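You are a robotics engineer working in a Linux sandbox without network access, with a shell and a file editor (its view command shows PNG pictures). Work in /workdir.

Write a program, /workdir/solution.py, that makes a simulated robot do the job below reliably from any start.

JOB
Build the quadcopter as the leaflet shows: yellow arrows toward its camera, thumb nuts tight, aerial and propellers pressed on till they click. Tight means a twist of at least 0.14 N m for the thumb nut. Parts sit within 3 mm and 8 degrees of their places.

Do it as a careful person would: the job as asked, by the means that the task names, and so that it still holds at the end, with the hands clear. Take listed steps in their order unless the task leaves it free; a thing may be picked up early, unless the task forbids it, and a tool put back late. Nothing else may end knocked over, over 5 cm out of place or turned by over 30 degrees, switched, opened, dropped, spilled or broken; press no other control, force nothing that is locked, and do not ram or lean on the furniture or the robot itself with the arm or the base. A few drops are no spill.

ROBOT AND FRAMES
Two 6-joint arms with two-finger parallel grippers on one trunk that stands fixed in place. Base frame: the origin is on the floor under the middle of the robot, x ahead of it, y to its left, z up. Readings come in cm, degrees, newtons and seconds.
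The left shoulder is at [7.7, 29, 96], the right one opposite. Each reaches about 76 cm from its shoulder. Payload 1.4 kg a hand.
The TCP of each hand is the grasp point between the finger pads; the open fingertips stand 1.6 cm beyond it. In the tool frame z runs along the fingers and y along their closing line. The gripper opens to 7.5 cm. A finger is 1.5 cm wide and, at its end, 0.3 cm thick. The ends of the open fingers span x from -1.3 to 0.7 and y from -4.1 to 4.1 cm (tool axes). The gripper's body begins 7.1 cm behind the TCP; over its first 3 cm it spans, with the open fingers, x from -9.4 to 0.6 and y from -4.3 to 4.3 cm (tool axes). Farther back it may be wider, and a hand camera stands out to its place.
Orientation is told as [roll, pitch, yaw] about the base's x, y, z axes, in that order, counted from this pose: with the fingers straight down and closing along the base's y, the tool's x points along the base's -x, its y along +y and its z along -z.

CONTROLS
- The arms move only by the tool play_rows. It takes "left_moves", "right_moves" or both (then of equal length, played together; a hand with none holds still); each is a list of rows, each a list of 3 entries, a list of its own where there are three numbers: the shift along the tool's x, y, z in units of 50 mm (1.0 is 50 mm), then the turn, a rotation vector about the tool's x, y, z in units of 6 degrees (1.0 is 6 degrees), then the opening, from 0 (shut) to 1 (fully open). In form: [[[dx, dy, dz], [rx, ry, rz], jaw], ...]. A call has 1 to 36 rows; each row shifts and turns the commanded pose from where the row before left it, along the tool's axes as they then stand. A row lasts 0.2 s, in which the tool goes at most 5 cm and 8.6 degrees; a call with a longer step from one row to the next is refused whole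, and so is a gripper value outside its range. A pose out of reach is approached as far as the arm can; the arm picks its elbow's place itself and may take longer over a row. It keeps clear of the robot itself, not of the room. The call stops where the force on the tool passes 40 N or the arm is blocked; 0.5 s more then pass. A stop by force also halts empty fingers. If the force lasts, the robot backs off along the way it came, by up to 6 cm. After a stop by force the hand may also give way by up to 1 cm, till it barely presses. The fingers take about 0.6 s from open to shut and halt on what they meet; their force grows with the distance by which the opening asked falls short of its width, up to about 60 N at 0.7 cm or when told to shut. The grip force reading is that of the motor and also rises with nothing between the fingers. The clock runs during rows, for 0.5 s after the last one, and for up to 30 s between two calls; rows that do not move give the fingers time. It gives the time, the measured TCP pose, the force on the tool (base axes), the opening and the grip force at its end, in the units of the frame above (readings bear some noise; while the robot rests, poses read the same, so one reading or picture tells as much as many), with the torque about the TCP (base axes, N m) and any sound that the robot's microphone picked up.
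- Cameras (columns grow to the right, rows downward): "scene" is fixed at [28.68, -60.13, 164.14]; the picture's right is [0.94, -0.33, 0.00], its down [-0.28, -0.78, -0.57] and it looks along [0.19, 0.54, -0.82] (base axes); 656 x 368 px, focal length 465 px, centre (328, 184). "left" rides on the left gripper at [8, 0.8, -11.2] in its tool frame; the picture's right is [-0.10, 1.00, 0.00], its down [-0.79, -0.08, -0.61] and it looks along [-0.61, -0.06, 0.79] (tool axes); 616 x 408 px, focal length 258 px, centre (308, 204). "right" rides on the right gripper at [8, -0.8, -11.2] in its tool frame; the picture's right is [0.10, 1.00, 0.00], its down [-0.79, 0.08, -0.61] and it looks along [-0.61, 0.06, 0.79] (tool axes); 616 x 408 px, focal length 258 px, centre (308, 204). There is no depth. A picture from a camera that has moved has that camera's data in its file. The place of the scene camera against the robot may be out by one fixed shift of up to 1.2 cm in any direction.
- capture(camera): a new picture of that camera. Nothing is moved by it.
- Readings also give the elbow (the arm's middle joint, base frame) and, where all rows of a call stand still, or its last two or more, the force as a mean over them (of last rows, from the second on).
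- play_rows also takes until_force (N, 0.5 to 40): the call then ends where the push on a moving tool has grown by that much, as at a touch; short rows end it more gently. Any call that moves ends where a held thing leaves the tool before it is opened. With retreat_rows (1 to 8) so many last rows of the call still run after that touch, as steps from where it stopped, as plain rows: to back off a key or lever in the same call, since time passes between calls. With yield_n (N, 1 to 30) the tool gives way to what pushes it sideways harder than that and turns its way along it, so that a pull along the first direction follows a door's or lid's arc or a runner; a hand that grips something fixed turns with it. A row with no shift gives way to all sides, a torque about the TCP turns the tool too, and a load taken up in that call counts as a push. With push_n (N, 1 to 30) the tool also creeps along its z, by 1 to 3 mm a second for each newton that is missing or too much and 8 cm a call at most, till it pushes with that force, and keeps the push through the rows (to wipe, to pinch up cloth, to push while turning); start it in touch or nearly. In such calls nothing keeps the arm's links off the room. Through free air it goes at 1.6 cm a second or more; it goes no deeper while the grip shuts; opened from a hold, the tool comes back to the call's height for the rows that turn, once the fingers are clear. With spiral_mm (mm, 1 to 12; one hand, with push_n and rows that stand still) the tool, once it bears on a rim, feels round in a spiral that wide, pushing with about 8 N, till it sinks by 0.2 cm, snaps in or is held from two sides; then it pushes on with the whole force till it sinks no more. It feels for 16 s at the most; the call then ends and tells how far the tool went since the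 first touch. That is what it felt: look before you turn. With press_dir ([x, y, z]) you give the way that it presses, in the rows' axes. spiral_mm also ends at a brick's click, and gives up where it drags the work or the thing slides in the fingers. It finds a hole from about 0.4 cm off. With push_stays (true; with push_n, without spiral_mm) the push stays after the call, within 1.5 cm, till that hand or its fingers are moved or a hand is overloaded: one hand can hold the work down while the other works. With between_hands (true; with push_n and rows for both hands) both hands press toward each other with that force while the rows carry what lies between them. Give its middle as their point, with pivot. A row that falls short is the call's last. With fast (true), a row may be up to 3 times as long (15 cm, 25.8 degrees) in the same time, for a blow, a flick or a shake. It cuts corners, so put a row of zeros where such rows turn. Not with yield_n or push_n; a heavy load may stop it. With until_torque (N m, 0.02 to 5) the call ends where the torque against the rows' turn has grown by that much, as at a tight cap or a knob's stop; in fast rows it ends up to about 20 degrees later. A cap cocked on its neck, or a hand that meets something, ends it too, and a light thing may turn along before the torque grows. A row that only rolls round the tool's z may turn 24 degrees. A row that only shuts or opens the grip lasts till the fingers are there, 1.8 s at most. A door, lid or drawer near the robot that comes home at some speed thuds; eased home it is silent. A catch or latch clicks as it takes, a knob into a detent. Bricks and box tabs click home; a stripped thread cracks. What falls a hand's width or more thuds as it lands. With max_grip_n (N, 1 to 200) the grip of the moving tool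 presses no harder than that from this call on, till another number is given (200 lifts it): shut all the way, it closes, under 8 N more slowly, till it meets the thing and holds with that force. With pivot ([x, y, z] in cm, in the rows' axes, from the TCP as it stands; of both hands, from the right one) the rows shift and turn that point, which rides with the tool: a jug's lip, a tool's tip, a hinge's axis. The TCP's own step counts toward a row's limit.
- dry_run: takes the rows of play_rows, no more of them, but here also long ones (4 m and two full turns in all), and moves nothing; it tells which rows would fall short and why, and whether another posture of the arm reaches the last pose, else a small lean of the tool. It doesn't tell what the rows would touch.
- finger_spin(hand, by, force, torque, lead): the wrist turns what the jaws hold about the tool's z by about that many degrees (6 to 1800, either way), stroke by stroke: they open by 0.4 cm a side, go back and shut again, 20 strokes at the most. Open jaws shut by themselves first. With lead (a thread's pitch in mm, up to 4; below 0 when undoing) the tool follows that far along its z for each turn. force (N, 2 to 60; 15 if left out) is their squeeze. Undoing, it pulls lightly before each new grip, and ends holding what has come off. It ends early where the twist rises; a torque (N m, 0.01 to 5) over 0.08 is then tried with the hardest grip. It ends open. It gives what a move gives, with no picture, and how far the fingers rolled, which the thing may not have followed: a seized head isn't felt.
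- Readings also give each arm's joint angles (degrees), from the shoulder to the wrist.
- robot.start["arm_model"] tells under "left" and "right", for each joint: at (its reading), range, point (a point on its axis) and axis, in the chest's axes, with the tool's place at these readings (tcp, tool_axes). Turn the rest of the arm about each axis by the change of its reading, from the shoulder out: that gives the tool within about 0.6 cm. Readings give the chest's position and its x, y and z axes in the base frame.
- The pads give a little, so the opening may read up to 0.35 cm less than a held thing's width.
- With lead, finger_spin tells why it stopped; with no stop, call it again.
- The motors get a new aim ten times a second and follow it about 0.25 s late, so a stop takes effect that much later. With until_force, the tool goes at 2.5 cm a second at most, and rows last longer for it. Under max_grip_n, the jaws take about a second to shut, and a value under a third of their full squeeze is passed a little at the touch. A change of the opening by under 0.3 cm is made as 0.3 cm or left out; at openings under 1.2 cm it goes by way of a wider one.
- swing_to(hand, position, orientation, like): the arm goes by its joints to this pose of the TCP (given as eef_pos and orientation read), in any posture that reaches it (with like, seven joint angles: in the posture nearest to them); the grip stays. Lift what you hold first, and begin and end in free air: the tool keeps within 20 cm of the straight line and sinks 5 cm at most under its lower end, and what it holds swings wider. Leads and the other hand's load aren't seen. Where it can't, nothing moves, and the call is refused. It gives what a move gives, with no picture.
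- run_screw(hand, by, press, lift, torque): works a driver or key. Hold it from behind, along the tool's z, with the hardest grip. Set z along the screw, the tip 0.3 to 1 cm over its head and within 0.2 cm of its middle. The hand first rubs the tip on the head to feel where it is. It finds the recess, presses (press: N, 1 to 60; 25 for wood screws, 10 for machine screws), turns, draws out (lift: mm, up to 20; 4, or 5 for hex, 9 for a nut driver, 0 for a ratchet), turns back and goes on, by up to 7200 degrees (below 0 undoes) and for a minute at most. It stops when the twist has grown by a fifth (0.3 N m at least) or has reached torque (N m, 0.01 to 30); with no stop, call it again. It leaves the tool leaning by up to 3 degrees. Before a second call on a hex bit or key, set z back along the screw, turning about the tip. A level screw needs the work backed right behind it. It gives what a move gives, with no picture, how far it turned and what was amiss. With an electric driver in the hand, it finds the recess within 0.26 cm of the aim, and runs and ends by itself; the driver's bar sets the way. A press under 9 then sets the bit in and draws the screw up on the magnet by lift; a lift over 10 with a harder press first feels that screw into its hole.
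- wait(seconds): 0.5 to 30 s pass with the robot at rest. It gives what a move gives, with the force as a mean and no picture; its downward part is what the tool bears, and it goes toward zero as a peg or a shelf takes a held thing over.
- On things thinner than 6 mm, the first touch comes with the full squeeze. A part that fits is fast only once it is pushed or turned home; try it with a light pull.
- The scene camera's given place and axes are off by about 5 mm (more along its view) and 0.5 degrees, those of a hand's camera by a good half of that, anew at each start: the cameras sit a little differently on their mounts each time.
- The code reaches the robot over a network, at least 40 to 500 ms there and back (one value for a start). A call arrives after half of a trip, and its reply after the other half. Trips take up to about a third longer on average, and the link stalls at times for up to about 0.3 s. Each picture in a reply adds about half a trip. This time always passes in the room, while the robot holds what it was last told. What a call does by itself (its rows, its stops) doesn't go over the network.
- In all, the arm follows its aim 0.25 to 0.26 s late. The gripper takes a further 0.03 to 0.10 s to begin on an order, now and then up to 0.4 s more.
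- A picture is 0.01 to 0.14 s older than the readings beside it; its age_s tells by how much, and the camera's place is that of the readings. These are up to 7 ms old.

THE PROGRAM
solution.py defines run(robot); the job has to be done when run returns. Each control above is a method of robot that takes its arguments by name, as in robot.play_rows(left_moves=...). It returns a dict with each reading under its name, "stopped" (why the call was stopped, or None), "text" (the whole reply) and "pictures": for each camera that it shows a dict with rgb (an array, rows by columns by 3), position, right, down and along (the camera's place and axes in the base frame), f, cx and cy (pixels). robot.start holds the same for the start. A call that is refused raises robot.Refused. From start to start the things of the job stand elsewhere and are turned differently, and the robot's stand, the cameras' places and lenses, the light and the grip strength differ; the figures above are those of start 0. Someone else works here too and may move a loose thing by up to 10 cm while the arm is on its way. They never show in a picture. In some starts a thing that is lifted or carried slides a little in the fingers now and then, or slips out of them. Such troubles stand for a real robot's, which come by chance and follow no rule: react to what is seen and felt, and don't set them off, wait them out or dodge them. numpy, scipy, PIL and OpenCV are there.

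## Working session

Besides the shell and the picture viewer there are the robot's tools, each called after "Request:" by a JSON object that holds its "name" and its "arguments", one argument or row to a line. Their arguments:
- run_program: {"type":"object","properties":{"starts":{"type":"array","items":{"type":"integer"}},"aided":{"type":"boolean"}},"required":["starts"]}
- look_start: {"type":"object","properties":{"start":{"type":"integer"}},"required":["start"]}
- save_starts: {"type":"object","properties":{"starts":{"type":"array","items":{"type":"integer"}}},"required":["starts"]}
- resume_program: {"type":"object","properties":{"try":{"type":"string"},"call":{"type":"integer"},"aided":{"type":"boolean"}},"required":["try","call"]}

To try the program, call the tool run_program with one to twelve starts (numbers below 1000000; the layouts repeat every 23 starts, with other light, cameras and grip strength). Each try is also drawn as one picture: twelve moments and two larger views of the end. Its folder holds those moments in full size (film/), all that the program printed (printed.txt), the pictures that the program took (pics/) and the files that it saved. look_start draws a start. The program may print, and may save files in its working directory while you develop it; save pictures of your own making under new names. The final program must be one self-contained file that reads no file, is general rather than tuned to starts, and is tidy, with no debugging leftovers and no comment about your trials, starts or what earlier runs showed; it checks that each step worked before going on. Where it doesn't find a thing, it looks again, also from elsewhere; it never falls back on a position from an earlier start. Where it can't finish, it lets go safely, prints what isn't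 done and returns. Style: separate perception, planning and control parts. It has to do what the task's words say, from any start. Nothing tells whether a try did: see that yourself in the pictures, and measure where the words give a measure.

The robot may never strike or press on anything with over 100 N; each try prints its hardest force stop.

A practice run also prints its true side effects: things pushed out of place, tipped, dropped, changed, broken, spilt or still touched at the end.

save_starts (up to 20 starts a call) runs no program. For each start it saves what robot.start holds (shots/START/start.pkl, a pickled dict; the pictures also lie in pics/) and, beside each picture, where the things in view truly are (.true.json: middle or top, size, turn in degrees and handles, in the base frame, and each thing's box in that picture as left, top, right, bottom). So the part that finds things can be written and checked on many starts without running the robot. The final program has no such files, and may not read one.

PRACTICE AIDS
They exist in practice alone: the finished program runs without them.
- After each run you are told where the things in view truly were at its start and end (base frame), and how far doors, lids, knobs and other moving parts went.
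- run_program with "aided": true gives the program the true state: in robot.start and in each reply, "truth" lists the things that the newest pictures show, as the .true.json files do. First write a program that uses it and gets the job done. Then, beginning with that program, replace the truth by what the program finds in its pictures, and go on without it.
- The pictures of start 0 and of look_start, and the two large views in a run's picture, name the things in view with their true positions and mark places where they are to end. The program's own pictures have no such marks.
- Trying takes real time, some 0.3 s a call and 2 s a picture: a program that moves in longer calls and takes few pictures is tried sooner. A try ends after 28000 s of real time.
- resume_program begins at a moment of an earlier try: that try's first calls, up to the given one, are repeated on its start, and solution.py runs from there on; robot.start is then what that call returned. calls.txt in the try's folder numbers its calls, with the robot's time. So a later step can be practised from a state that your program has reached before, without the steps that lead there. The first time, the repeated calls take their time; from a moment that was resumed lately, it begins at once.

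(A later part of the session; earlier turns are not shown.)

View /tmp/m.png

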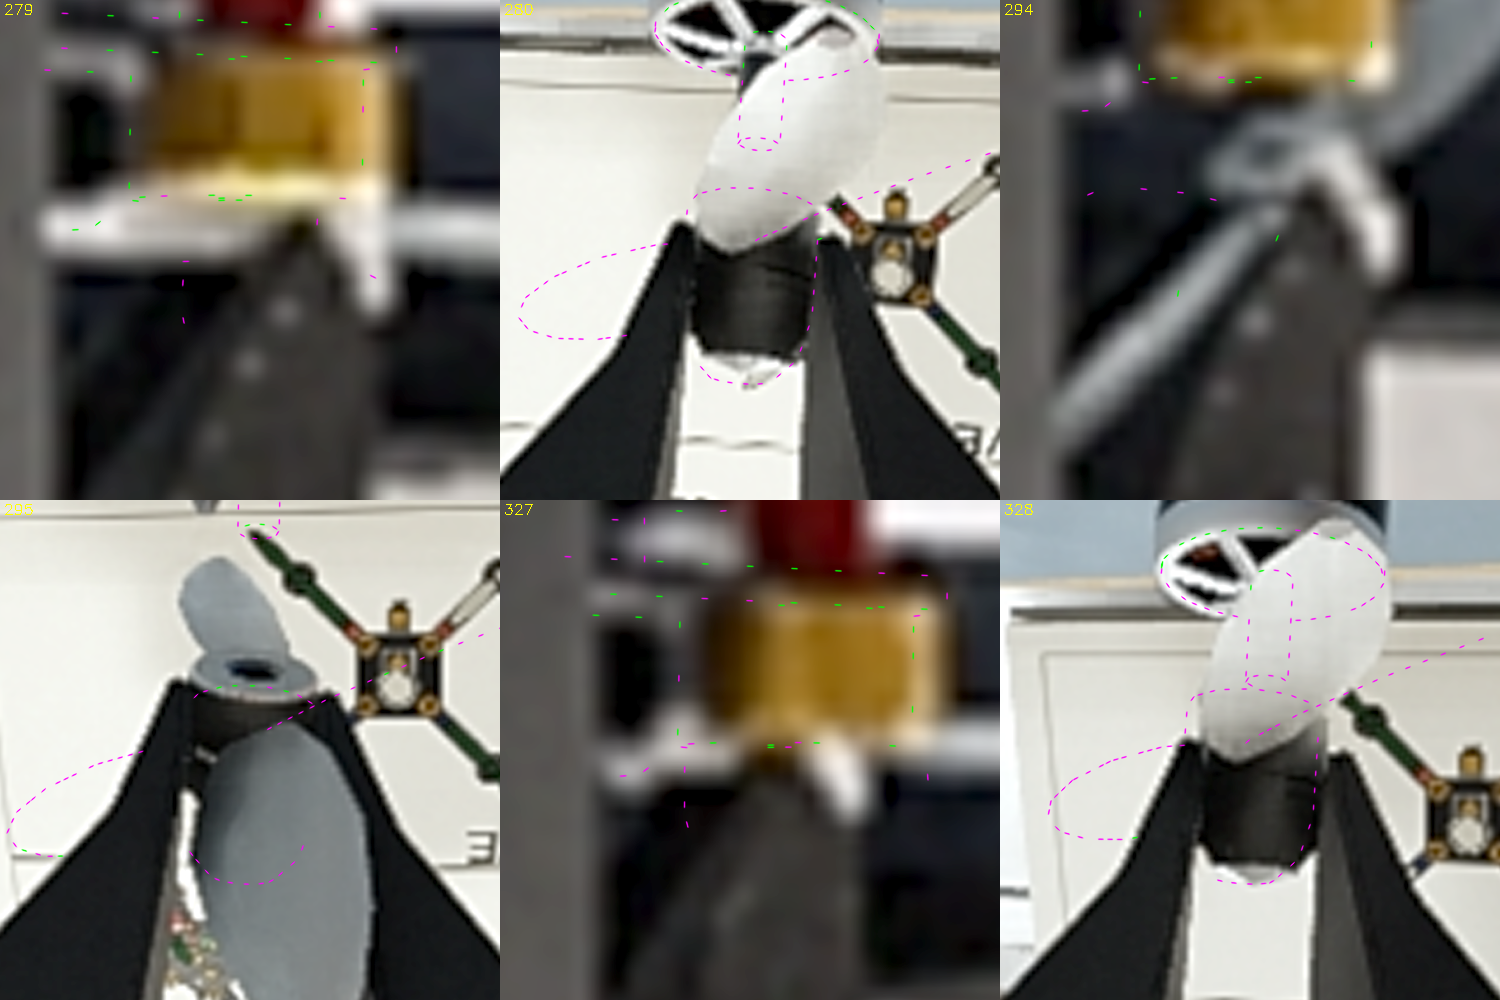

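```bash
cd /workdir; cat src/70_control.py src/80_job.py
```

```text
# ==================================================================================== control: arms

class Dropped(Exception):
    """The part that a hand held has left its fingers."""


def twist_between(a, b):
    """The shift and the rotation vector from pose a to pose b, in the base frame."""
    return np.r_[b[:3, 3] - a[:3, 3], rotvec(b[:3, :3] @ a[:3, :3].T)]


def twisted(at, twist):
    return pose(Rotation.from_rotvec(twist[3:]).as_matrix() @ at[:3, :3], at[:3, 3] + twist[:3])


class Hand:
    """One arm: its newest readings, what it was last told, and the part that it holds.

    Each joint stays behind its command by its friction, in the sense of its last turn, and by its sag.
    """
    FRICTION = rad([0.06, 0.42, 0.1, 0.1, 0.12, 0.09])

    def __init__(self, start, side):
        self.side, self.chain, self.opening, self.stance = side, Chain(start, side), FULL_OPENING, None
        self.take(start)
        self.command, self.sag = self.stance.read, np.zeros(6)
        self.held = self.grip = self.held_width = None

    @property
    def tool(self):
        return self.stance.tool

    @property
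    def part_pose(self):
        return self.tool @ self.held.pose

    def take(self, reply):
        side, fix = self.side, self.stance.fix if self.stance else np.eye(4)
        self.stance = Stance(self.chain, read_pose(reply, side), read_joints(reply, side), reply[side + "_width"], fix)
        self.twist = reply[side + "_moment"][2]

    def hold_belief(self, spread):
        """That the held part lies flat and midway between the pads, and may have slid so far along them."""
        slid = self.held.pose @ self.grip
        mean = nudge(offset(np.eye(4), slid) * [1, 0, 1, 0, 1, 0]) @ inverse(self.grip)
        return self.held.belief((spread, 0.05, spread), (1.2, 15 * spread, 1.2), mean)

    def commands_for(self, route):
        """The poses to tell the arm so that its tool truly follows the route."""
        return self.chain.command_for(self.chain.reachable(route @ inverse(self.stance.fix)))

    def led(self, route, forces=0.0, aslant=False):
        """The commands for a route that make up for sag and friction, and press the held part down with these forces."""
        commands = self.commands_for(route)
        joints, sense, senses = self.chain.solve(commands)[0], np.zeros(6), []
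        for step in np.diff(joints, axis=0, prepend=[self.chain.solve(self.stance.read)[0]]):
            sense = np.clip(sense + step / (0.2 * self.FRICTION), -1, 1)
            senses.append(sense)
        ahead = joints + self.sag + np.array(senses) * self.FRICTION
        if self.held:
            ahead += np.reshape(forces, (-1, 1)) * self.chain.lead(joints, self.held.pose[:3, 3], aslant)
        return self._turned(commands, joints, self.chain.within_limits(ahead, rad(0.4), rad(7)))

    def _turned(self, poses, joints, other_joints):
        return self.chain.forward(other_joints)[0] @ inverse(self.chain.forward(joints)[0]) @ poses

    def strays(self):
        """Whether the tool rests farther from its command than sag and friction account for."""
        miss = offset(self.command, self.stance.read)
        return norm(miss[:3]) > 2 or norm(miss[3:]) > rad(3)

    def learn(self, before, commands):
        """Takes in how far the joints have come to rest from where a free move should have left them."""
        expected = self.chain.solve(before)[0]
        for joints in self.chain.solve(np.array(commands))[0] - self.sag:
            expected = np.clip(expected, joints - self.FRICTION, joints + self.FRICTION)
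        self.sag += 0.75 * np.clip(expected - self.chain.solve(self.stance.read)[0], -rad(1.5), rad(1.5))


class Rig:
    """Sends rows to both hands, takes pictures and keeps the readings."""
    ROWS = 36

    def __init__(self, robot):
        self.robot, self.heard = robot, ""
        self.hands = [Hand(robot.start, side) for side in SIDES]

    def hand(self, side):
        return self.hands[SIDES.index(side)]

    def other(self, hand):
        return self.hands[hand is self.hands[0]]

    def play(self, moves, free=False, **options):
        """Plays lists of (commanded pose, opening) for one hand or both; tells why it was stopped, if it was."""
        before = {hand: hand.stance.read for hand in moves}
        rows = {hand.side: self._rows(hand, steps) for hand, steps in moves.items()}
        count = max(map(len, rows.values()))
        for own in rows.values():
            own += [[[0, 0, 0], [0, 0, 0], own[-1][2]]] * (count - len(own))
        size = math.ceil(count / math.ceil(count / self.ROWS))
        told = ""
        for first in range(0, count, size):
            reply = self.robot.play_rows(**{side + "_moves": own[first:first + size] for side, own in rows.items()}, **options)
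            self._take(reply, moves)
            if reply["stopped"]:
                return reply["stopped"]
            told += reply["text"]
        for hand, steps in moves.items():
            if f"{hand.side} hand out of reach" in told and "until_force" not in options:
                self.regain(hand)
            elif free and not hand.strays():
                hand.learn(before[hand], [command for command, _ in steps])
        return None

    def regain(self, hand):
        """Ends any doubt about a hand's command by a stop at the least force, which sets it to the measured pose."""
        for way in (Z, -X, Z):
            if self.play({hand: [(moved(hand.command, way), hand.opening)]}, until_force=0.5):
                return

    def _take(self, reply, moving):
        self.heard += str(reply.get("heard", ""))
        for hand in self.hands:
            hand.take(reply)
            if hand in moving and reply["stopped"]:
                hand.command = hand.stance.read
        for hand in self.hands:
            if hand.held and hand.stance.width < (0.15 if "left the tool" in str(reply["stopped"]) else 0.4 * hand.held_width - 0.1):
                raise Dropped(hand)

    @staticmethod
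    def _rows(hand, steps):
        rows = []
        for target, opening in steps:
            way = offset(hand.command, target)
            for command in blend(hand.command, target, max(1, math.ceil(max(norm(way[:3]) / 4.9, norm(way[3:]) / rad(8.5))))):
                step = offset(hand.command, command)
                rows.append([(step[:3] / 5).tolist(), (step[3:] / rad(6)).tolist(), float(min(opening / FULL_OPENING, 1))])
                hand.command, hand.opening = command, opening
        return rows

    def follow(self, routes):
        """Moves hands along routes through free air, each to end with its opening; tells whether all went well."""
        moves = {}
        for hand, (route, opening) in routes.items():
            hand.stance.fix = np.eye(4)
            commands = hand.commands_for(route)
            moves[hand] = [(command, hand.opening if k < 2 else opening) for k, command in enumerate([*commands, commands[-1]])]
        if self.play(moves, free=True):
            return False
        astray = [hand for hand in moves if hand.strays()]
        for hand in astray:
            self.regain(hand)
        return not astray

    def trace(self, hand, route, opening=None, free=False, **options):
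        """Leads a hand along a short route, a pose a row; given an opening, the fingers go there first."""
        first = [] if opening is None else [(hand.command, opening)]
        opening = hand.opening if opening is None else opening
        return self.play({hand: first + [(command, opening) for command in hand.led(np.array(route))]}, free, **options)

    def glide(self, hand, target, speed=0.8, free=True):
        """Moves a hand straight to a near target, by up to so many cm a row and easing out."""
        way = twist_between(hand.tool, target)
        count = math.ceil(max(norm(way[:3]), 12 * norm(way[3:])) / speed + 1.2)
        shares = 1 - (1 - np.arange(1, count + 1) / count) ** 1.6
        return self.trace(hand, [twisted(hand.tool, share * way) for share in shares], free=free)

    def settle(self, hand, target, level=0.06, height=0.12, tries=4):
        """Glides to a target till the readings put the TCP that near to it; tells whether they do."""
        for attempt in range(tries + 1):
            miss = twist_between(hand.tool, target)
            if norm(miss[:2]) < level and abs(miss[2]) < height and norm(miss[3:]) < rad(0.6):
                return True
            if attempt == tries or self.glide(hand, target):
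                return False

    def press(self, hand, poses, forces, aslant=False):
        """Takes the held part through these poses while it presses down with these forces."""
        return self.play({hand: [(command, 0) for command in hand.led(np.array(poses) @ inverse(hand.held.pose), forces, aslant)]})

    def regrip(self, hand, tools, opening):
        """Opens a hand that is at one of these poses, takes it back through them to the first, and shuts it."""
        nearest = np.argmin(angle_between(tools[:, :3, 1], hand.tool[:3, 1]))
        back = hand.led(tools[nearest::-1])
        self.play({hand: [(command, opening) for command in [hand.command, *back]] + [(back[-1], 0)]})

    def shut(self, hand):
        self.play({hand: [(hand.command, 0)] * 4})

    def open(self, hand, opening):
        self.play({hand: [(hand.command, opening)]})

    def look(self, *hands):
        stances = {hand.side: hand.stance for hand in self.hands}
        return [View(self.robot.capture(camera=hand.side)["pictures"][hand.side], hand.side, stances) for hand in hands]


# ========================================================================= control: handling parts

class Handler:
    """Moves the hands about, looks with them, and takes parts up and puts them down."""
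    HOVER = 3.0

    def __init__(self, robot):
        self.rig = Rig(robot)
        self.scene = self.planner = None

    def relief(self):
        return self.planner.fixed_relief(self.scene.loose) if self.planner else Relief([])

    def travel(self, hand, goal, opening, other_goal=None):
        """Takes a hand to a pose through free air, and the other one to its goal or out of the way; tells if it is there."""
        other = self.rig.other(hand)
        for _ in range(2):
            routes = self._routes(hand, goal, other_goal)
            if routes is None:
                return False
            moves = {hand: (routes[0], opening)} | ({other: (routes[1], FULL_OPENING)} if np.ptp(routes[1], axis=0).any() else {})
            if self.rig.follow(moves):
                break
        return norm(hand.tool[:3, 3] - goal[:3, 3]) < 2.5

    def _routes(self, hand, goal, other_goal):
        """Routes of equal length for both hands, by way of poses at the sides if they would come too near."""
        other, relief = self.rig.other(hand), self.relief()

        def route(own, start, end):
            load = apply(own.held.pose, own.held.shape.cloud) if own.held else np.zeros((0, 3))
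            return start[None] if start is end else route_between(own.chain, start, end, relief, load)

        if other_goal is None:
            roomy = arm_gaps(hand.chain, route(hand, hand.tool, goal), other.chain, other.tool[None]).min() > 3 * ARMS_APART
            other_goal = other.tool if roomy else home_pose(other.chain)
        for by_way_of in ([], [(hand.tool, aside_pose(other.chain))], [(aside_pose(hand.chain), aside_pose(other.chain))]):
            stops = [(hand.tool, other.tool), *by_way_of, (goal, other_goal)]
            legs = [staggered([hand.chain, other.chain], [route(hand, a[0], b[0]), route(other, a[1], b[1])])
                    for a, b in zip(stops, stops[1:])]
            if all(legs):
                return [np.concatenate(own) for own in zip(*legs)]
        return None

    def go_home(self):
        left, right = self.rig.hands
        self.travel(left, home_pose(left.chain), FULL_OPENING, home_pose(right.chain))

    def look(self, *hands):
        views = self.rig.look(*hands)
        if self.scene:
            self.scene.balance(views)
        return views

    def look_from(self, stations):
        """Pictures from both hands at each of these pairs of poses."""
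        views, (left, right) = [], self.rig.hands
        for left_goal, right_goal in stations:
            self.travel(left, left_goal, FULL_OPENING, right_goal)
            views += self.look(left, right)
        return views

    def survey(self, scatter):
        return self.look_from(survey_stations(self.relief(), scatter))

    def look_round(self, place, count):
        return self.look_from(round_of(self.scene.chains, place, count, self.relief()))

    def search(self, place=None):
        """Looks for missing parts: round the place where one was lost, then over the whole mat, then on the drone."""
        scene = self.scene
        if place is not None:
            place = np.r_[place[:2], MAT_TOP + 1]
            scene.search_near(self.look_round(place, 3), place)
        if place is None or any(map(scene.missing, LOOSE_KINDS)):
            scene.search(self.survey(1))
        if any(map(scene.missing, LOOSE_KINDS)):
            scene.search_near(self.look_round(scene.built[0].middle, 4), scene.built[0].middle)

    def lose(self, part):
        self.scene.loose.remove(part)
        self.search(part.middle)

    def take(self, hand, move):
        """Grips the move's part and lifts it; tells whether the hand then holds it."""
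        part, rig, scene = move.taking.part, self.rig, self.scene
        grasp = inverse(part.pose) @ move.taking.pose @ move.grip
        if not self._come_over(hand, part, grasp, move.taking.opening):
            return False
        rig.settle(hand, approach(part.pose @ grasp, 1.4), 0.25 * (move.taking.opening - move.width), 0.5, 2)
        rig.glide(hand, moved(part.pose @ grasp, 0.1 * Z), 0.5)
        rig.settle(hand, part.pose @ grasp, 0.12, 0.13, 3)
        miss = offset(hand.tool, part.pose @ grasp) * [1, 0, 1, 0, 1, 0]
        if norm(miss[:3]) < min(0.3 + 0.1 * part.failures, 0.6):
            rig.shut(hand)
        if hand.opening or abs(hand.stance.width - move.width + 0.1) > 0.35:
            part.failures += 1
            self.planner.blame(part.kind, move.grip)
            rig.open(hand, move.taking.opening)
            rig.glide(hand, moved(hand.tool, self.HOVER * Z))
            if part.failures % 2:
                self.look_again(hand, part)
            else:
                self.lose(part)
            return False
        scene.loose.remove(part)
        hand.held = Body(part.shape, nudge(miss) @ inverse(move.grip), hand.side, part.kind)
        hand.grip, hand.held_width = move.grip, hand.stance.width
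        scene.carried.append(hand.held)
        rig.glide(hand, moved(hand.tool, self.HOVER * Z), 1.2)
        self.check_hold(hand)
        return True

    def _come_over(self, hand, part, grasp, opening):
        """Brings the open hand over a part; tells whether its camera finds the part as it was planned for."""
< truncated lines 317-392 >
...ose), hand.held_width, hand.part_pose)
            if leaving:
                self.put_down(hand, leaving)
        if hand.held:
            height = max(apply(hand.part_pose, hand.held.shape.corners)[:, 2].min() - MAT_TOP, 0.5)
            self.rig.trace(hand, moved(hand.tool, -np.arange(0, height, 0.4)[:, None] * Z), until_force=10)
            self.search(self.let_go(hand, Grips.PLAY).middle)


# =========================================================================== control: fitting parts

class Fitter(Handler):
    """Puts held parts into their slots, and makes them fast."""
    NUT_TWIST = 0.15

    def fit(self, hand, leaving, grip):
        """Fits the held part in its slot, where it was to be left with this grip; tells whether that went at the first go."""
        slot, tries = leaving.slot, 0
        for margin in (3, 6, 9, 6):
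            leaving, grip = self.adapted(hand, leaving, grip), inverse(hand.held.pose)
            if not (leaving and leaving.slot) or tries == 2:
                break
            seat = Seat(slot, inverse(slot.goal) @ leaving.pose)
            if not self.bring(hand, seat, margin) or self.adapted(hand, leaving, grip) is not leaving:
                continue
            tries += 1
            if self.engage(hand, seat) and (self.click_home if slot.kind.push else self.lower)(hand, seat):
                self.leave(hand, seat)
                return tries == 1
            self.rig.trace(hand, [hand.tool])
            self.rig.glide(hand, seat.raised(slot.entry + 1.5) @ inverse(hand.held.pose), free=False)
        return False

    def watched(self, hand, tools, opening, point, margin):
        """Takes a hand to the first of these poses, and the other one to where its camera looks on."""
        other = self.rig.other(hand)
        watch = watch_pose(other.chain, other.tool, point, hand.chain, tools, hand.stance.width, self.relief(), self.scene.built, margin)
        return self.travel(hand, tools[0], opening, watch)

    def align(self, hand, seat, spread):
        """Measures with both cameras how the held part lies in the hand and stands to the part that is to bear it."""
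        views, scene, host = self.look(*self.rig.hands), self.scene, seat.slot.host.part
        hosts = {} if host.kind is BASE else {host: host.belief(0.03, 0.5)}
        score = scene.measure({hand.held: hand.hold_belief(spread)} | hosts, views, round(3 + 30 * spread), 5, 3)[0]
        if score < scene.CONVINCING and scene.find_in_hand(hand.held, views):
            hand.grip = inverse(hand.held.pose)
            score = scene.measure({hand.held: hand.hold_belief(spread)} | hosts, views, 5, 3)[0]
        return score > scene.DOUBTFUL / 2

    def bring(self, hand, seat, margin):
        """Takes the held part to just over its slot; tells whether both cameras then show it there."""
        entry = seat.slot.entry
        tools = moved(seat.pose @ inverse(hand.held.pose), np.array([entry + 2.2, 0, entry + 5])[:, None] * Z)
        if not self.watched(hand, tools, 0, apply(seat.pose, entry * Z), margin):
            return False
        self.rig.glide(hand, moved(tools[1], (entry + 1.2) * Z))
        return self.align(hand, seat, 0.25)

    def engage(self, hand, seat):
        """Sets the held part on its post or into its socket; tells whether it has gone in."""
        rig, entry = self.rig, seat.slot.entry
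        for attempt in range(3):
            rig.glide(hand, seat.raised(entry + 0.4) @ inverse(hand.held.pose))
            self.align(hand, seat, 0.1)
            if hand.chain.room(seat.raised(np.array([0, entry])) @ inverse(hand.held.pose)).min() < 0:
                return False
            for aside in [0] + [0.15 * np.exp(1j * (attempt + 2.1 * k)) for k in range(3 * bool(attempt))]:
                mouth = moved(seat.raised(entry), [aside.real, aside.imag, 0])
                rig.settle(hand, moved(mouth, 0.25 * Z) @ inverse(hand.held.pose), 0.07, 0.15, 2)
                rig.press(hand, moved(mouth, np.array([0.1, 0, 0, 0, 0])[:, None] * Z), [0, 0, 1, 2, 3])
                if self.screw_on(hand, seat) if seat.slot.kind is NUT else seat.height_of(hand.part_pose) < entry - min(0.35, entry / 3):
                    return True
                rig.press(hand, moved(mouth, np.array([0, 0.2, 0.3])[:, None] * Z), 0)
        return False

    def holds_fast(self, hand):
        """Whether the held part stays where it is under a light pull."""
        before = hand.part_pose
        self.rig.press(hand, moved(before, np.array([0, 0.4, 0.8, 1.2, 1.2])[:, None] * Z), 0)
        fast = hand.part_pose[2, 3] - before[2, 3] < 0.7
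        self.rig.press(hand, [before] * 2, 0)
        return fast

    def screw_on(self, hand, seat):
        """Gives the held nut its first turn on the post; tells whether the thread has taken it."""
        at = seat.raised(seat.height_of(hand.part_pose))
        self.rig.press(hand, at @ turn(Z, -rad([5, 10, 15, 20, 20, 20])), [3, 3, 3, 3, 1, 0])
        return self.holds_fast(hand)

    def lower(self, hand, seat):
        """Slides the held part down to its seat, and wriggles it where it hangs; tells whether it has come there."""
        if seat.slot.kind is NUT:
            return True
        for force in (2, 3, 4, 5):
            height = seat.height_of(hand.part_pose)
            heights = np.r_[np.arange(height, 0.8, -0.5), np.arange(min(height, 0.8), 0, -0.25), 0, 0]
            self.rig.press(hand, seat.raised(heights), np.r_[np.full(len(heights) - 1, force - 2), force])
            self.align(hand, seat, 0.15)
            height = seat.height_of(hand.part_pose)
            if height < 0.2:
                return True
            phases = np.linspace(0, 4 * np.pi, 21)
            wriggle = turn(Z, rad(5) * np.sin(phases / 2)) @ turn(X, rad(2) * np.sin(phases)) @ turn(Y, rad(2) * np.sin(1.5 * phases))
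            self.rig.press(hand, seat.raised(height) @ wriggle, np.minimum(np.arange(len(phases)) - 2, force))
        return False

    def click_home(self, hand, seat):
        """Presses the held part on, harder each time, till it clicks; tells whether it has, or at least holds a pull."""
        slot, at = seat.slot, seat.raised(seat.height_of(hand.part_pose))
        for force in slot.kind.push * np.array([1, 1.15, 1.3, 1.4]):
            self.rig.heard = ""
            self.rig.press(hand, [at] * 12, force * np.array([0.3, 0.55, 0.75, 0.9, 1, 1, 1, 0.75, 0.5, 0.25, 0, 0]), slot.kind in PROPELLERS)
            slot.fast = "snap" in self.rig.heard or "click" in self.rig.heard
            if slot.fast:
                return True
        return self.holds_fast(hand)

    def leave(self, hand, seat):
        """Lets the part go. Unless it is fast, it counts as fitted only if the cameras then show it in its place."""
        slot, scene = seat.slot, self.scene
        slot.part = part = self.let_go(hand, Grips.LEAST_PLAY)
        scene.built.append(part)
        if slot.fast:
            part.pose = seat.pose
            return
        views = self.look(*self.rig.hands)
        if scene.measure({part: part.belief(0.2, 3)}, views, 10, 5, 3)[0] < scene.CONVINCING:
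            scene.best_fit(part, [part.pose, *seat.raised(np.linspace(0, slot.entry, 6))], views, 0.2, 4)
        self.confirm([slot], views)

    def confirm(self, slots, views):
        """Takes the parts of these slots for loose ones again if the views don't show them in their places."""
        for slot in slots:
            part = slot.part
            shown = agreement(part, views, self.scene.bodies) > self.scene.DOUBTFUL / 2
            if not (shown and slot.holds(part.pose)):
                slot.part = None
                self.scene.built.remove(part)
                self.scene.loose.append(part)
                if not shown:
                    self.lose(part)

    def tighten(self, slot):
        """Turns a nut down its post; it is fast once it resists the twist and the cameras show it on its seat."""
        nut, seat = slot.part, Seat(slot, np.eye(4))
        side, tools = self.planner.stroke(nut, seat.pose)
        hand, opening = self.rig.hand(side), 2 * nut.shape.high[0] + 2 * Grips.LEAST_PLAY
        over = moved(tools[-1], (slot.entry + 1.6) * Z)
        slot.tightenings += 1
        if not self.watched(hand, np.concatenate([[moved(over, Z)], tools[::2]]), opening, nut.middle, 4):
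            return
        self.rig.glide(hand, over)
        self.scene.measure({nut: nut.belief((0.02, 0.02, 0.15), 0.5)}, self.look(*self.rig.hands), 6, 3)
        resists = self.turn_down(hand, tools, opening, nut, max(seat.height_of(nut.pose), 0))
        self.rig.trace(hand, [hand.tool], opening)
        self.rig.glide(hand, moved(hand.tool, self.HOVER * Z))
        views = self.look(*self.rig.hands)
        self.scene.measure({nut: nut.belief((0.05, 0.05, 0.2), 1)}, views, 8, 4, 3)
        slot.fast = resists and seat.height_of(nut.pose) < 0.25
        if not slot.fast:
            self.confirm([slot], views)

    def turn_down(self, hand, tools, opening, nut, height):
        """Turns a nut that stands so high over its seat stroke by stroke; tells whether it has come to resist the twist."""
        rig, advance = self.rig, THREAD_PITCH * (len(tools) - 1) * STROKE_STEP / (2 * np.pi)
        rig.settle(hand, moved(tools[-1], (height + 1.2) * Z), 0.12, 0.3, 2)
        rig.settle(hand, moved(tools[-1], height * Z), 0.15, 0.2, 3)
        firm = 0
        for _ in range(math.ceil((height + 0.25) / advance)):
            rig.regrip(hand, moved(tools, height * Z), opening)
            if abs(hand.stance.width - 2 * nut.shape.high[0] + 0.15) > 0.3:
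                break
            stopped = rig.trace(hand, moved(tools[1:], height * Z), until_torque=self.NUT_TWIST)
            if stopped and "torque" not in stopped:
                break
            firm = firm + 1 if stopped or hand.twist > self.NUT_TWIST else 0
            if firm == 3:
                return True
            nut.pose, height = moved(nut.pose, -min(advance, height) * Z), max(height - advance, 0)
        return False


# ================================================================================= control: the job

class Builder(Fitter):
    """Goes through the leaflet step by step, and looks each step over before the next."""
    MOST_ROUNDS, MOST_DEAD_ENDS, MOST_TIGHTENINGS = 110, 5, 4

    def __init__(self, robot):
        super().__init__(robot)
        self.steps, self.checked, self.dead_ends = [], 0, 0

    def begin(self):
        """Surveys the table; tells whether the base plate is found."""
        for scatter in (0, 1, 1):
            self.scene = Scene(self.survey(scatter), {hand.side: hand.chain for hand in self.rig.hands})
            if self.scene.built:
                self.planner, self.steps = Planner(self.scene), leaflet_steps(self.scene.built[0])
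                if any(map(self.scene.missing, LOOSE_KINDS)):
                    self.search()
                return True
        return False

    def build(self):
        """Works till all steps are checked or nothing more can be done, and ends with the hands empty and clear."""
        for _ in range(self.MOST_ROUNDS):
            if self.checked == len(self.steps) or self.dead_ends == self.MOST_DEAD_ENDS:
                break
            self.guarded(self.advance)
        self.guarded(self.empty_hands)
        self.go_home()

    def guarded(self, action):
        """Runs an action, and looks for the part if one slips out of the fingers on the way."""
        try:
            action()
        except Dropped as dropped:
            hand = dropped.args[0]
            self.planner.blame(hand.held.kind, hand.grip)
            place = self.let_go(hand, Grips.PLAY).middle
            self.search(place)
            self.doubt(place)

    def doubt(self, place):
        """Has the last finished step looked over again if something has gone amiss near the drone while no nut holds it."""
        if norm((place - self.scene.built[0].middle)[:2]) < 16 and not any(slot.fast for step in self.steps for slot in step):
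            self.checked = min(self.checked, max(sum(all(slot.done for slot in step) for step in self.steps) - 1, 0))

    def empty_hands(self):
        for hand in self.rig.hands:
            if hand.held:
                self.set_aside(hand)

    def advance(self):
        """Does the next thing that the first unchecked step needs."""
        step = self.steps[self.checked]
        self.empty_hands()
        self.adopt(step)
        slack = [slot for slot in step if slot.kind is NUT and slot.part and not slot.fast and slot.tightenings < self.MOST_TIGHTENINGS]
        if slack:
            self.tighten(slack[0])
        elif all(slot.part for slot in step):
            self.checked += self.inspect(step)
        elif move := self.planner.next_move(self.open_steps()):
            self.carry_out(move)
        else:
            self.dead_ends += 1
            self.search()

    def open_steps(self):
        return [slots for slots in ([slot for slot in step if not slot.part] for step in self.steps) if slots]

    def adopt(self, step):
        """Counts those parts as fitted that were taken for loose ones, but sit in their slots."""
        for slot, part in itertools.product(step, list(self.scene.loose)):
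            if not slot.part and part.kind is slot.kind and (slot.fast or not slot.kind.push) and slot.holds(part.pose):
                slot.part = part
                self.scene.loose.remove(part)
                self.scene.built.append(part)

    def inspect(self, step):
        """Looks from all round at the parts of a step that aren't fast; tells whether they sit in their slots."""
        slots = [slot for slot in step if not slot.fast]
        if slots:
            views = self.look_round(np.mean([slot.part.middle for slot in slots], 0), 2)
            self.scene.measure({slot.part: slot.part.belief(0.1, 2) for slot in slots}, views, 8, 4, 3)
            self.confirm(slots, views)
        return all(slot.part for slot in step)

    def carry_out(self, move):
        hand, slot = self.rig.hand(move.side), move.leaving.slot
        if not self.take(hand, move):
            return
        if not slot:
            self.put_down(hand, self.adapted(hand, move.leaving, move.grip) or move.leaving)
            return
        slot.tried.append(move.leaving.pose @ move.grip)
        if not (self.fit(hand, move.leaving, move.grip) and slot.part):
            self.doubt(slot.goal[:3, 3])

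    def undone(self):
        return [slot.name + (" isn't known to be fast" if slot.part else " isn't fitted") for step in self.steps for slot in step if not slot.done]


def run(robot):
    builder = Builder(robot)
    if builder.begin():
        builder.build()
        print("Not done: " + "; ".join(builder.undone()) + "." if builder.undone() else "The quadcopter is built.")
    else:
        print("Not done: the base plate wasn't found, so nothing was built.")
```

```bash
cd /workdir; sed -n 1,330p src/60_plan.py
```

```text
# =================================================================================== planning: room

def tool_pose(position, bearing, lean, spin=0.0):
    """The fingers lean from straight down toward a bearing, and are then spun about their own axis."""
    return moved(turn(Z, bearing) @ turn(Y, -np.asarray(lean)) @ pose(FINGERS_DOWN) @ turn(Z, spin), position)


def thinned(points, spacing):
    return points[np.unique(np.round(points / spacing), axis=0, return_index=True)[1]]


CAMERA = box((-1.5, 1.5), (-2.2, 2.2), (-2.6, 0.2), "dark").placed(shift(8, 0, -11.2) @ turn(Y, rad(-37.7)))
HAND = Shape([*PALM.solids, CAMERA, box((-2, 8.5), (-0.8, 0.8), (-13.3, -11.7), "dark"),
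              rod(3.6, (-20, -13), "dark", at=(-4.4, 0), sides=8)], spacing=0.5)


def hand_clouds():
    """Points on the fingertips, the fingers and the rest of the hand, each with the side that it opens to."""
    finger = FINGERS[0]
    end, root = (np.array([(x, y, z) for x in (least, 0.6) for y in (inner, outer)]) for z, least, inner, outer in FINGER_SECTIONS[:2])
    faces = np.linspace((end[:2] + end[2:]) / 2, (root[:2] + root[2:]) / 2, 4)[1:]
    tip = np.vstack([rows.reshape(-1, 3) for rows in (np.linspace(end, root, 10), np.linspace(end[:2], end[2:], 5)[1:-1], faces)])
    shank = thinned(finger.cloud[finger.cloud[:, 2] < -1.2], 1.2)
    rest = np.vstack([CAMERA.corners, thinned(HAND.cloud, 2.2)])
    pairs = [np.vstack([np.c_[points * [1, side, 1], np.full(len(points), side / 2)] for side in (1, -1)]) for points in (tip, shank)]
    return *pairs, np.c_[rest, np.zeros(len(rest))]


FINGERTIPS, SHANKS, HAND_BULK = hand_clouds()
# What stands round the mat, in its axes: the table, the leaflet behind the mat, and room for other things.
SURROUNDINGS = Shape([box((-21.5, 40), (-60, 60), (-1, TABLE_TOP - MAT_TOP), "white"), box((29, 40), (-60, 60), (0, 30), "white"),
                      Solid([(x, y, z) for x, z in ((21.5, 0), (40, 0), (29, 28), (40, 28)) for y in (-20, 20)], "white"),
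                      *(box((-21, 40), (56 * side, 60 * side), (0, 10), "white") for side in (1, -1))], spacing=20)


class Relief:
    """The heights of bodies on a grid, once for each of three margins round them."""
    CELL, MARGINS, LOW, SIZE = 0.1, (1, 4, 10), np.array([15, -80]), (950, 1600)

    def __init__(self, bodies):
        self.heights = np.zeros((len(self.MARGINS), *self.SIZE), np.float32)
        for body in bodies:
            (i, j), patch = self._patch(body.shape, body.pose.tobytes())
            field = self.heights[:, i:i + patch.shape[1], j:j + patch.shape[2]]
            np.maximum(field, patch[:, :field.shape[1], :field.shape[2]], out=field)

    @classmethod
    @functools.lru_cache(200)
    def _patch(cls, shape, packed_pose):
        """The first cell and the heights of the piece of the grid that one body covers."""
        at = moved(np.frombuffer(packed_pose).reshape(4, 4), np.r_[-cls.LOW, 0])
        cells = apply(at, shape.corners)[:, :2] / cls.CELL
        first = np.maximum(cells.min(0) - max(cls.MARGINS) - 1, 0).astype(int)
        heights = np.zeros(np.maximum(cells.max(0) + max(cls.MARGINS) + 2 - first, 1).astype(int), np.float32)
        normals = shape.normals @ at[:3, :3].T
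        planes = np.split(np.c_[normals, shape.levels + normals @ at[:3, 3]], shape.starts[1:])
        for solid, own in zip(shape.solids, planes):
            corners, own = apply(at, solid.corners), own[own[:, 2] > 0.15]
            outline = cv2.convexHull(np.round(8 * (corners[:, :2] / cls.CELL - first - 0.5))[:, ::-1].astype(np.int32))
            i, j = np.nonzero(cv2.fillConvexPoly(np.zeros(heights.shape, np.uint8), outline, 1, shift=3))
            tops = (own[:, 3] - (np.c_[i, j] + first + 0.5) * cls.CELL @ own[:, :2].T) / own[:, 2]
            heights[i, j] = np.maximum(heights[i, j], tops.min(1, initial=corners[:, 2].max()))
        discs = [cv2.getStructuringElement(cv2.MORPH_ELLIPSE, (2 * margin + 1,) * 2) for margin in cls.MARGINS]
        return first, np.array([cv2.dilate(heights, disc) for disc in discs])

    def gaps(self, poses, points, margins, widths=0.0):
        """For each margin and pose, the least height of the points over the relief.

        A fourth column of the points tells what share of the width they move along y.
        """
        points = np.c_[points[:, :3], np.ones(len(points)), points[:, 3:].sum(1)].T.astype(np.float32)
        rows = np.concatenate([poses[:, :3], poses[:, :3, 1:2] * np.reshape(widths, (-1, 1, 1))], 2).astype(np.float32)
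        rows[:, :2, 3] -= self.LOW
        rows[:, :2] /= self.CELL
        gaps = np.zeros((len(margins), len(poses)))
        for first in range(0, len(poses), 1000):
            x, y, z = np.swapaxes(rows[first:first + 1000], 0, 1) @ points
            cells = x.astype(np.int32) * self.SIZE[1] + y.astype(np.int32)
            gaps[:, first:first + 1000] = [(z - self.heights[k].take(cells, mode="clip")).min(1) for k in margins]
        return gaps

    def hand_cost(self, tools, widths, openings):
        """How tight it is for a hand to come straight down to these poses and shut; infinite where it would touch."""
        costs, rows = np.zeros(len(tools)), np.arange(len(tools))
        checks = [(FINGERTIPS, openings, (0, 1, 2), 0.12, 0.4), (HAND_BULK, openings, (2,), 0.4, 2),
                  (SHANKS, openings, (1, 2), 0.2, 0.6), (FINGERTIPS, widths, (0,), 0.12, 0.13)]
        for cloud, apart, margins, least, ample in checks:
            gaps = self.gaps(tools[rows], cloud, margins, apart[rows])
            costs[rows] += np.where(gaps[0] < least, np.inf, 0.5 * np.clip((ample - gaps) / (ample - least), 0, 1).sum(0))
            rows = rows[np.isfinite(costs[rows])]
        return costs

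    def part_cost(self, kind, poses):
        """Infinite where a part that comes straight down to these poses would be too near to something."""
        return np.where(self.gaps(poses, kind.shape.cloud, [1])[0] > -0.1, 0, np.inf)


def reach_cost(chain, tools, rise=3.0):
    """How near to the arm's limits it is to be at these poses, and so far over them."""
    room = chain.room(tools)
    rows = room > 0.2
    room[rows] = np.minimum(room[rows], chain.room(moved(tools[rows], rise * Z)) + 0.2)
    return np.where(room > 0.2, 0.3 * np.maximum(3.5 - room, 0) + np.maximum(1.5 - room, 0) ** 2, np.inf)


def push_cost(chain, kind, poses, tools):
    """How hard it is for the arm to press a part home with its tool at these poses."""
    joints = chain.joints_for(tools)
    lead = kind.push * chain.lead(joints, (inverse(tools) @ poses)[:, :3, 3], kind in PROPELLERS)
    beyond = np.maximum(chain.limits[:, 0] - joints - 1.3 * lead, joints + 1.3 * lead - chain.limits[:, 1])
    return (np.abs(lead).max(1) / rad(8)) ** 2 + np.maximum(beyond, 0).sum(1) / rad(2)


# ================================================================================== planning: grips

# A way to hold a part: the tool's pose and the point between the pads in the part's axes, the width
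# there, the cost, and what it adds to the cost to fit the part with this grip.
Grip = collections.namedtuple("Grip", "pose site width cost fitting")
LEANS = [-45, -40, -30, -20, -10, 0, 10, 20, 30, 35, 40, 45, 50, 55, 60]


def handle(site, bearings, width, depths, leans=LEANS, cost=0.0, fitting=0.0, axes=np.eye(4)):
    """Grips on a site of a part, from bearings and with leans in degrees, and with the fingertips so far past it."""
    return [Grip(moved(axes @ tool_pose((0, 0, 0), rad(bearing), rad(lean)), site) @ shift(0.38 * max(depth, 0), 0, depth - 1.55),
                 site, width, cost + 1.2 * (max(depths) - depth), fitting + 0.3 * ((lean - 15) / 25) ** 2)
            for bearing in bearings for lean in leans for depth in depths]


def end_handle(site, width, depths, cost, pitch=0.0):
    """Grips that shut along a part's z, or so far off it, while it lies on its side."""
    return [grip for side in (1, -1) for grip in handle(site, (0, 180), width, depths, LEANS, cost, np.inf, turn(X, pitch + side * np.pi / 2))]


def handles_of(kind):
    along, across, all_round, over = (0, 180), (90, 270), range(0, 360, 30), range(-140, 141, 5)
    if kind in (ORANGE_ARM, BLUE_ARM):
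        return [*(grip for x, fitting in ((2.4, 0), (3.6, 0.4), (6.0, 2.5)) for grip in handle((x, 0, 0.45), along, 1.56, (0.45, 0.7, 1.0), fitting=fitting)),
                *handle((-1, 0, 0.6), along, 1.62, (0.1, 0.4), cost=2, fitting=np.inf),
                *handle((MOTOR_OUT, 0, 1.75), all_round, 2.72, [0.2], LEANS[3:], 0.7, 6),
                *handle((MOTOR_OUT, 0, 1.9), across, 2.72, (0.4, 0.9), over[::2], 1, np.inf),
                *handle((MOTOR_OUT, 0, -0.9), across, 1.55, [0.4], range(-180, 180, 10), 1, np.inf)]
    if kind is POWER_BOARD:
        return [grip for bearing, width in zip(range(0, 360, 90), (3.22, 3.36) * 2) for back, cost in ((0, 0), (1.1, 0.7))
                for grip in handle(apply(turn(Z, rad(bearing)), (-back, 0, 1.1)), [bearing], width, (-0.1, 0.15, 0.5), cost=cost)]
    if kind is DECK:
        return [*(grip for x in (0, -1.5, 1.5) for grip in handle((x, 0, 1.2), along, 3.0, (0, 0.25, 0.55), cost=0.5 * abs(x))),
                *handle((0, 0, 1.2), across, 5.0, (0, 0.25, 0.55), cost=0.3),
                *handle((-SOCKET_BACK, 0, 2.5), all_round, 1.52, (-0.1, 0.35), LEANS[5:], 0.8, 1.5)]
    if kind is SPACER:
        return handle((0, 0, 1.55), [0], 1.27, (0.2, 0.5, 0.8), over)
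    if kind is NUT:
        return handle((0, 0, 0.85), [0], 2.1, (0, 0.2, 0.45), over)
    if kind is AERIAL:
        pin_in_sight, pin_hidden = [lean for lean in over if lean >= 15], [lean for lean in over if lean < 15]
        return [*(grip for leans, fitting in ((pin_in_sight, 0), (pin_hidden, np.inf))
                  for grip in handle((0, 0, 5.85), [0], 3.8, (0.5, 1.0, 1.4), leans, 0, fitting)),
                *handle((0, 0, 1.45), [0], 1.24, (-0.1, 0.3), over, 1, np.inf),
                *handle((0, 0, 3.2), [0], 0.6, [0.4], over, 1.2, np.inf), *end_handle((0, 1.2, 6.03), 1.49, (0.1, 0.5), 1.2)]
    return [*handle((0, 0, 0.85), along, 1.57, (0.1, 0.3, 0.55)),
            *(grip for z, cost in ((1.35, 0.5), (1.55, 0.7), (1.75, 1.1))
              for grip in handle((0, 0, z), across, 1.57, (0, 0.4), [*range(-100, 30, 10), *range(30, 101, 5)], cost, 2.5)),
            *end_handle((0, 0, 1), 2.0, (-0.1, 0.3), 1),
            *(grip for side in (1, -1) for grip in end_handle((2.6 * side, 0, 0.54), 0.2, (-0.1, 0.3), 2.5, side * BLADE_PITCH[kind.name]))]


# Rows of grips that can be used: the gripped part's pose, the grip's number, and the hand's pose, width and opening.
Options = collections.namedtuple("Options", "poses grips tools widths openings costs")


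class Grips:
    """The ways of holding one kind of part. Its twins are the turns that leave it as it is."""
    PLAY, LEAST_PLAY = 0.45, 0.25
    PLAY_COSTS = {LEAST_PLAY: 2.0, 0.5: 0.6, 0.85: 0.0, 1.4: 0.0}

    def __init__(self, kind):
        self.kind = kind
        self.poses, self.sites, self.widths, self.costs, self.fitting = map(np.array, zip(*handles_of(kind)))
        spins = turn(Z, rad(np.arange(0, 360, 15.0)))
        self.twins = (kind.symmetries[:, None] @ spins).reshape(-1, 4, 4) if kind.is_round else kind.symmetries

    def at(self, poses, costs=0.0, play=PLAY):
        """The grips from above on the part at each of these poses."""
        tools = poses[:, None] @ self.poses
        turns, grips = np.nonzero((tools[..., 2, 2] < -0.4) & (np.abs(tools[..., 2, 1]) < 0.6))
        costs = np.broadcast_to(costs, len(poses))[turns] + self.costs[grips]
        return Options(poses[turns], grips, tools[turns, grips], self.widths[grips], self.widths[grips] + 2 * play, costs)

    def loosely(self, at):
        """The grips on a part that lies so, with those that turn it a little as the fingers shut on it."""
        exact, rows = self.at(at @ self.twins), []
        sites, closing = apply(exact.poses, self.sites[exact.grips, None])[:, 0], exact.tools[:, :3, 1]
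        slopes = np.arcsin(closing[:, 2])
        for levelling, twist, play in itertools.product((0, 1), rad([0, 12, -12, 24, -24, 33, -33]), self.PLAY_COSTS):
            needed = (np.abs(slopes) > 0.04 * levelling - 1e-6) & (np.abs(slopes) < 0.5 + (1 - levelling)) & (play < 1 + 3 * abs(twist))
            step = turn(Z, twist, sites) @ turn(unit(np.cross(closing, Z)), -levelling * slopes, sites)
            costs = exact.costs + 4 * (abs(twist) + levelling * np.abs(slopes)) + self.PLAY_COSTS[play]
            option = Options(step @ exact.poses, exact.grips, step @ exact.tools, exact.widths, exact.widths + 2 * play, costs)
            rows.append([column[needed & (option.openings < FULL_OPENING)] for column in option])
        return Options(*map(np.concatenate, zip(*rows)))

    def lapsing(self, at):
        """The grips that leave a part so, with those from which it still has to tip back to its rest."""
        tilts = rad([0, 10, -10, 20, -20] if self.kind in PROPELLERS and at[2, 2] > 0.9 else [0])
        poses = at @ self.twins[:, None] @ shift(z=0.85 * np.abs(np.sin(tilts))) @ turn(X, tilts)
        return self.at(poses.reshape(-1, 4, 4), np.tile(3 * np.abs(tilts), len(self.twins)))

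    def usable(self, found, at, relief):
        """Those options in which the open hand gets past the relief, and past the part itself as it lies."""
        costs = found.costs + 3 * np.abs(found.tools[:, 2, 1])
        own = Relief([Body(self.kind.shape, at)])
        near, farther = own.gaps(found.tools, FINGERTIPS, (0, 1), found.openings)
        costs = np.where((near > 0.1) & (np.abs(found.tools[:, 2, 1]) < 0.45), costs + 0.6 * (farther < 0.1) + 2 * np.maximum(0.3 - near, 0), np.inf)
        rows = np.flatnonzero(np.isfinite(costs))
        costs[rows] += relief.hand_cost(found.tools[rows], found.widths[rows], found.openings[rows])
        rows = np.flatnonzero(np.isfinite(costs))
        costs[rows[own.gaps(found.tools[rows], SHANKS, [0], found.openings[rows])[0] < 0.1]] = np.inf
        return Options(*(column[np.isfinite(costs)] for column in found._replace(costs=costs)))


grips_of = functools.cache(Grips)


# ================================================================================== planning: moves

# Where a part is taken up: its pose as the shut fingers have it, and how far they must open before.
Taking = collections.namedtuple("Taking", "part pose opening")
# Where a part is let go: at its slot, or at a spot where it will come to this rest.
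Leaving = collections.namedtuple("Leaving", "pose slot rest")
# One pick and place. The grip is the tool's pose in the part's axes.
Move = collections.namedtuple("Move", "side grip width taking leaving cost")
STROKE_STEP = rad(7.5)


class Table:
    """For each hand and grip, the cheapest way to take up or to leave a part."""

    def __init__(self, kind):
        self.costs = np.full((len(SIDES), len(grips_of(kind).poses)), np.inf)
        self.ways = np.empty(self.costs.shape, object)

    def offer(self, hand, grips, costs, way):
        """Takes in rows of grips and costs; way gives what is to be kept for a row."""
        order = np.argsort(costs)
        for row in order[np.unique(grips[order], return_index=True)[1]]:
            if costs[row] < self.costs[hand, grips[row]]:
                self.costs[hand, grips[row]], self.ways[hand, grips[row]] = costs[row], way(row)


class Planner:
    """Finds the next move on a part's way to its slot, by free spots on the mat if need be.

    Ghosts are bodies that aren't there yet, but that a move should allow for.
    """
    MOVE_COST, CLEARING_COST = 3.0, 8.0

    def __init__(self, scene):
        self.scene, self.within_reach = scene, set()
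        self.setbacks = {kind: np.zeros(len(grips_of(kind).poses)) for kind in LOOSE_KINDS}

    def blame(self, kind, grip):
        """Makes a grip that has missed or lost a part, and those like it, dearer from now on."""
        change = offset(grip, grips_of(kind).poses) / np.r_[[0.8] * 3, rad([20] * 3)]
        self.setbacks[kind] += np.exp(-np.sum(change ** 2, -1))

    def fixed_relief(self, ghosts=(), without=None):
        scene = self.scene
        built = [body for body in scene.built if body is not without]
        return Relief([scene.mat, Body(SURROUNDINGS, scene.mat.pose), *scene.holders, *built, *ghosts])

    def loose_relief(self, *left_out):
        return Relief([body for body in self.scene.loose if body not in left_out])

    def next_move(self, steps):
        """The next move for these open slots of each step, or None if there is no way."""
        for part in self.scene.loose:
            if part not in self.within_reach:
                self.within_reach.add(part)
                move = self._shut_in(part, steps) and self._parking(part, steps, [])
                if move:
                    self.within_reach.remove(part)
                    return move
        farthest = max(slot.goal[0, 3] for slot in steps[0])
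        for slots in ([slot for slot in steps[0] if slot.goal[0, 3] > farthest - 3], steps[0]):
            for kind in dict.fromkeys(slot.kind for slot in slots):
                parts = [part for part in self.scene.loose if part.kind is kind]
                takings = self._takings(parts, kind, self.fixed_relief())
                leavings = self._fittings([slot for slot in slots if slot.kind is kind], [])
                if np.isinf(takings.costs.min() + leavings.costs.min()):
                    continue
                if (takings.costs + leavings.costs).min() > takings.costs.min() + leavings.costs.min() + self.MOVE_COST:
                    self._add_spots(parts, leavings, leavings, [])
                move = self._cleared(self._best(kind, takings, leavings) or self._fetching(kind, takings), steps, [])
                if move:
                    return move
        return None

    def adapted(self, chain, held, width, leaving):
        """The way of leaving a part that has slid in the fingers: at its slot if that can still be done, else at a spot."""
        kind, slot = held.kind, leaving.slot
        if slot:
            spins = rad(np.arange(-180, 180, 7.5) if kind.is_round or kind in PROPELLERS else np.zeros(1))
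            poses, widths = leaving.pose @ turn(Z, spins), np.full(len(spins), width)
            tools = poses @ inverse(held.pose)
            costs = self.fixed_relief(self.scene.loose).hand_cost(moved(tools, 0.15 * Z), widths, widths + 2 * Grips.LEAST_PLAY)
            costs += reach_cost(chain, tools, slot.entry + 0.5) + push_cost(chain, kind, poses, tools) + 2 * np.abs(spins)
            if costs.min() < 8:
                return Leaving(poses[costs.argmin()], slot, None)
        return self.any_spot(chain, kind, inverse(held.pose), width, leaving.pose)

    def any_spot(self, chain, kind, grip, width, at):
        """A free and handy spot for a part that is now held so and at this pose; it is set as level as the hand allows."""
        twins = kind.rests[0] @ grips_of(kind).twins
        up = twins[np.argmax(twins[:, 2, :3] @ at[2, :3]), 2, :3]
        relief = self.fixed_relief(self.scene.loose)
        crowded, found = Relief([*self.scene.holders, *self.scene.built, *self.scene.loose]), []
        for share in (1, 0.75, 0.5, 0.25, 0):
            lying = laid(kind.shape, tipped(at, -up, share))
            if (lying @ grip)[2, 2] > -0.3:
                continue
            steps = self._free_places(kind, lying, crowded)[:800]
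            fall = max(MAT_TOP + 0.3 - apply(lying @ grip, FINGERTIPS[:, :3] + FINGERTIPS[:, 3:] * Y * (width + 1))[:, 2].min(), 0)
            poses, widths = moved(steps @ lying, fall * Z), np.full(len(steps), width)
            costs = relief.hand_cost(poses @ grip, widths, widths + 2 * Grips.PLAY) + reach_cost(chain, poses @ grip)
            costs += 0.15 * np.abs(steps[:, 0, 3] - 45) + 0.03 * norm(poses[:, :3, 3] - at[:3, 3], axis=1)
            costs += 5 * min(angle_between(up, lying[2, :3]), 1) + 4 * fall
            rest = settled(kind.shape, lying, kind.weight_at)
            found += [(costs[row], Leaving(poses[row], None, steps[row] @ rest)) for row in np.argsort(costs)[:1] if np.isfinite(costs[row])]
        return min(found, key=lambda item: item[0])[1] if found else None
```

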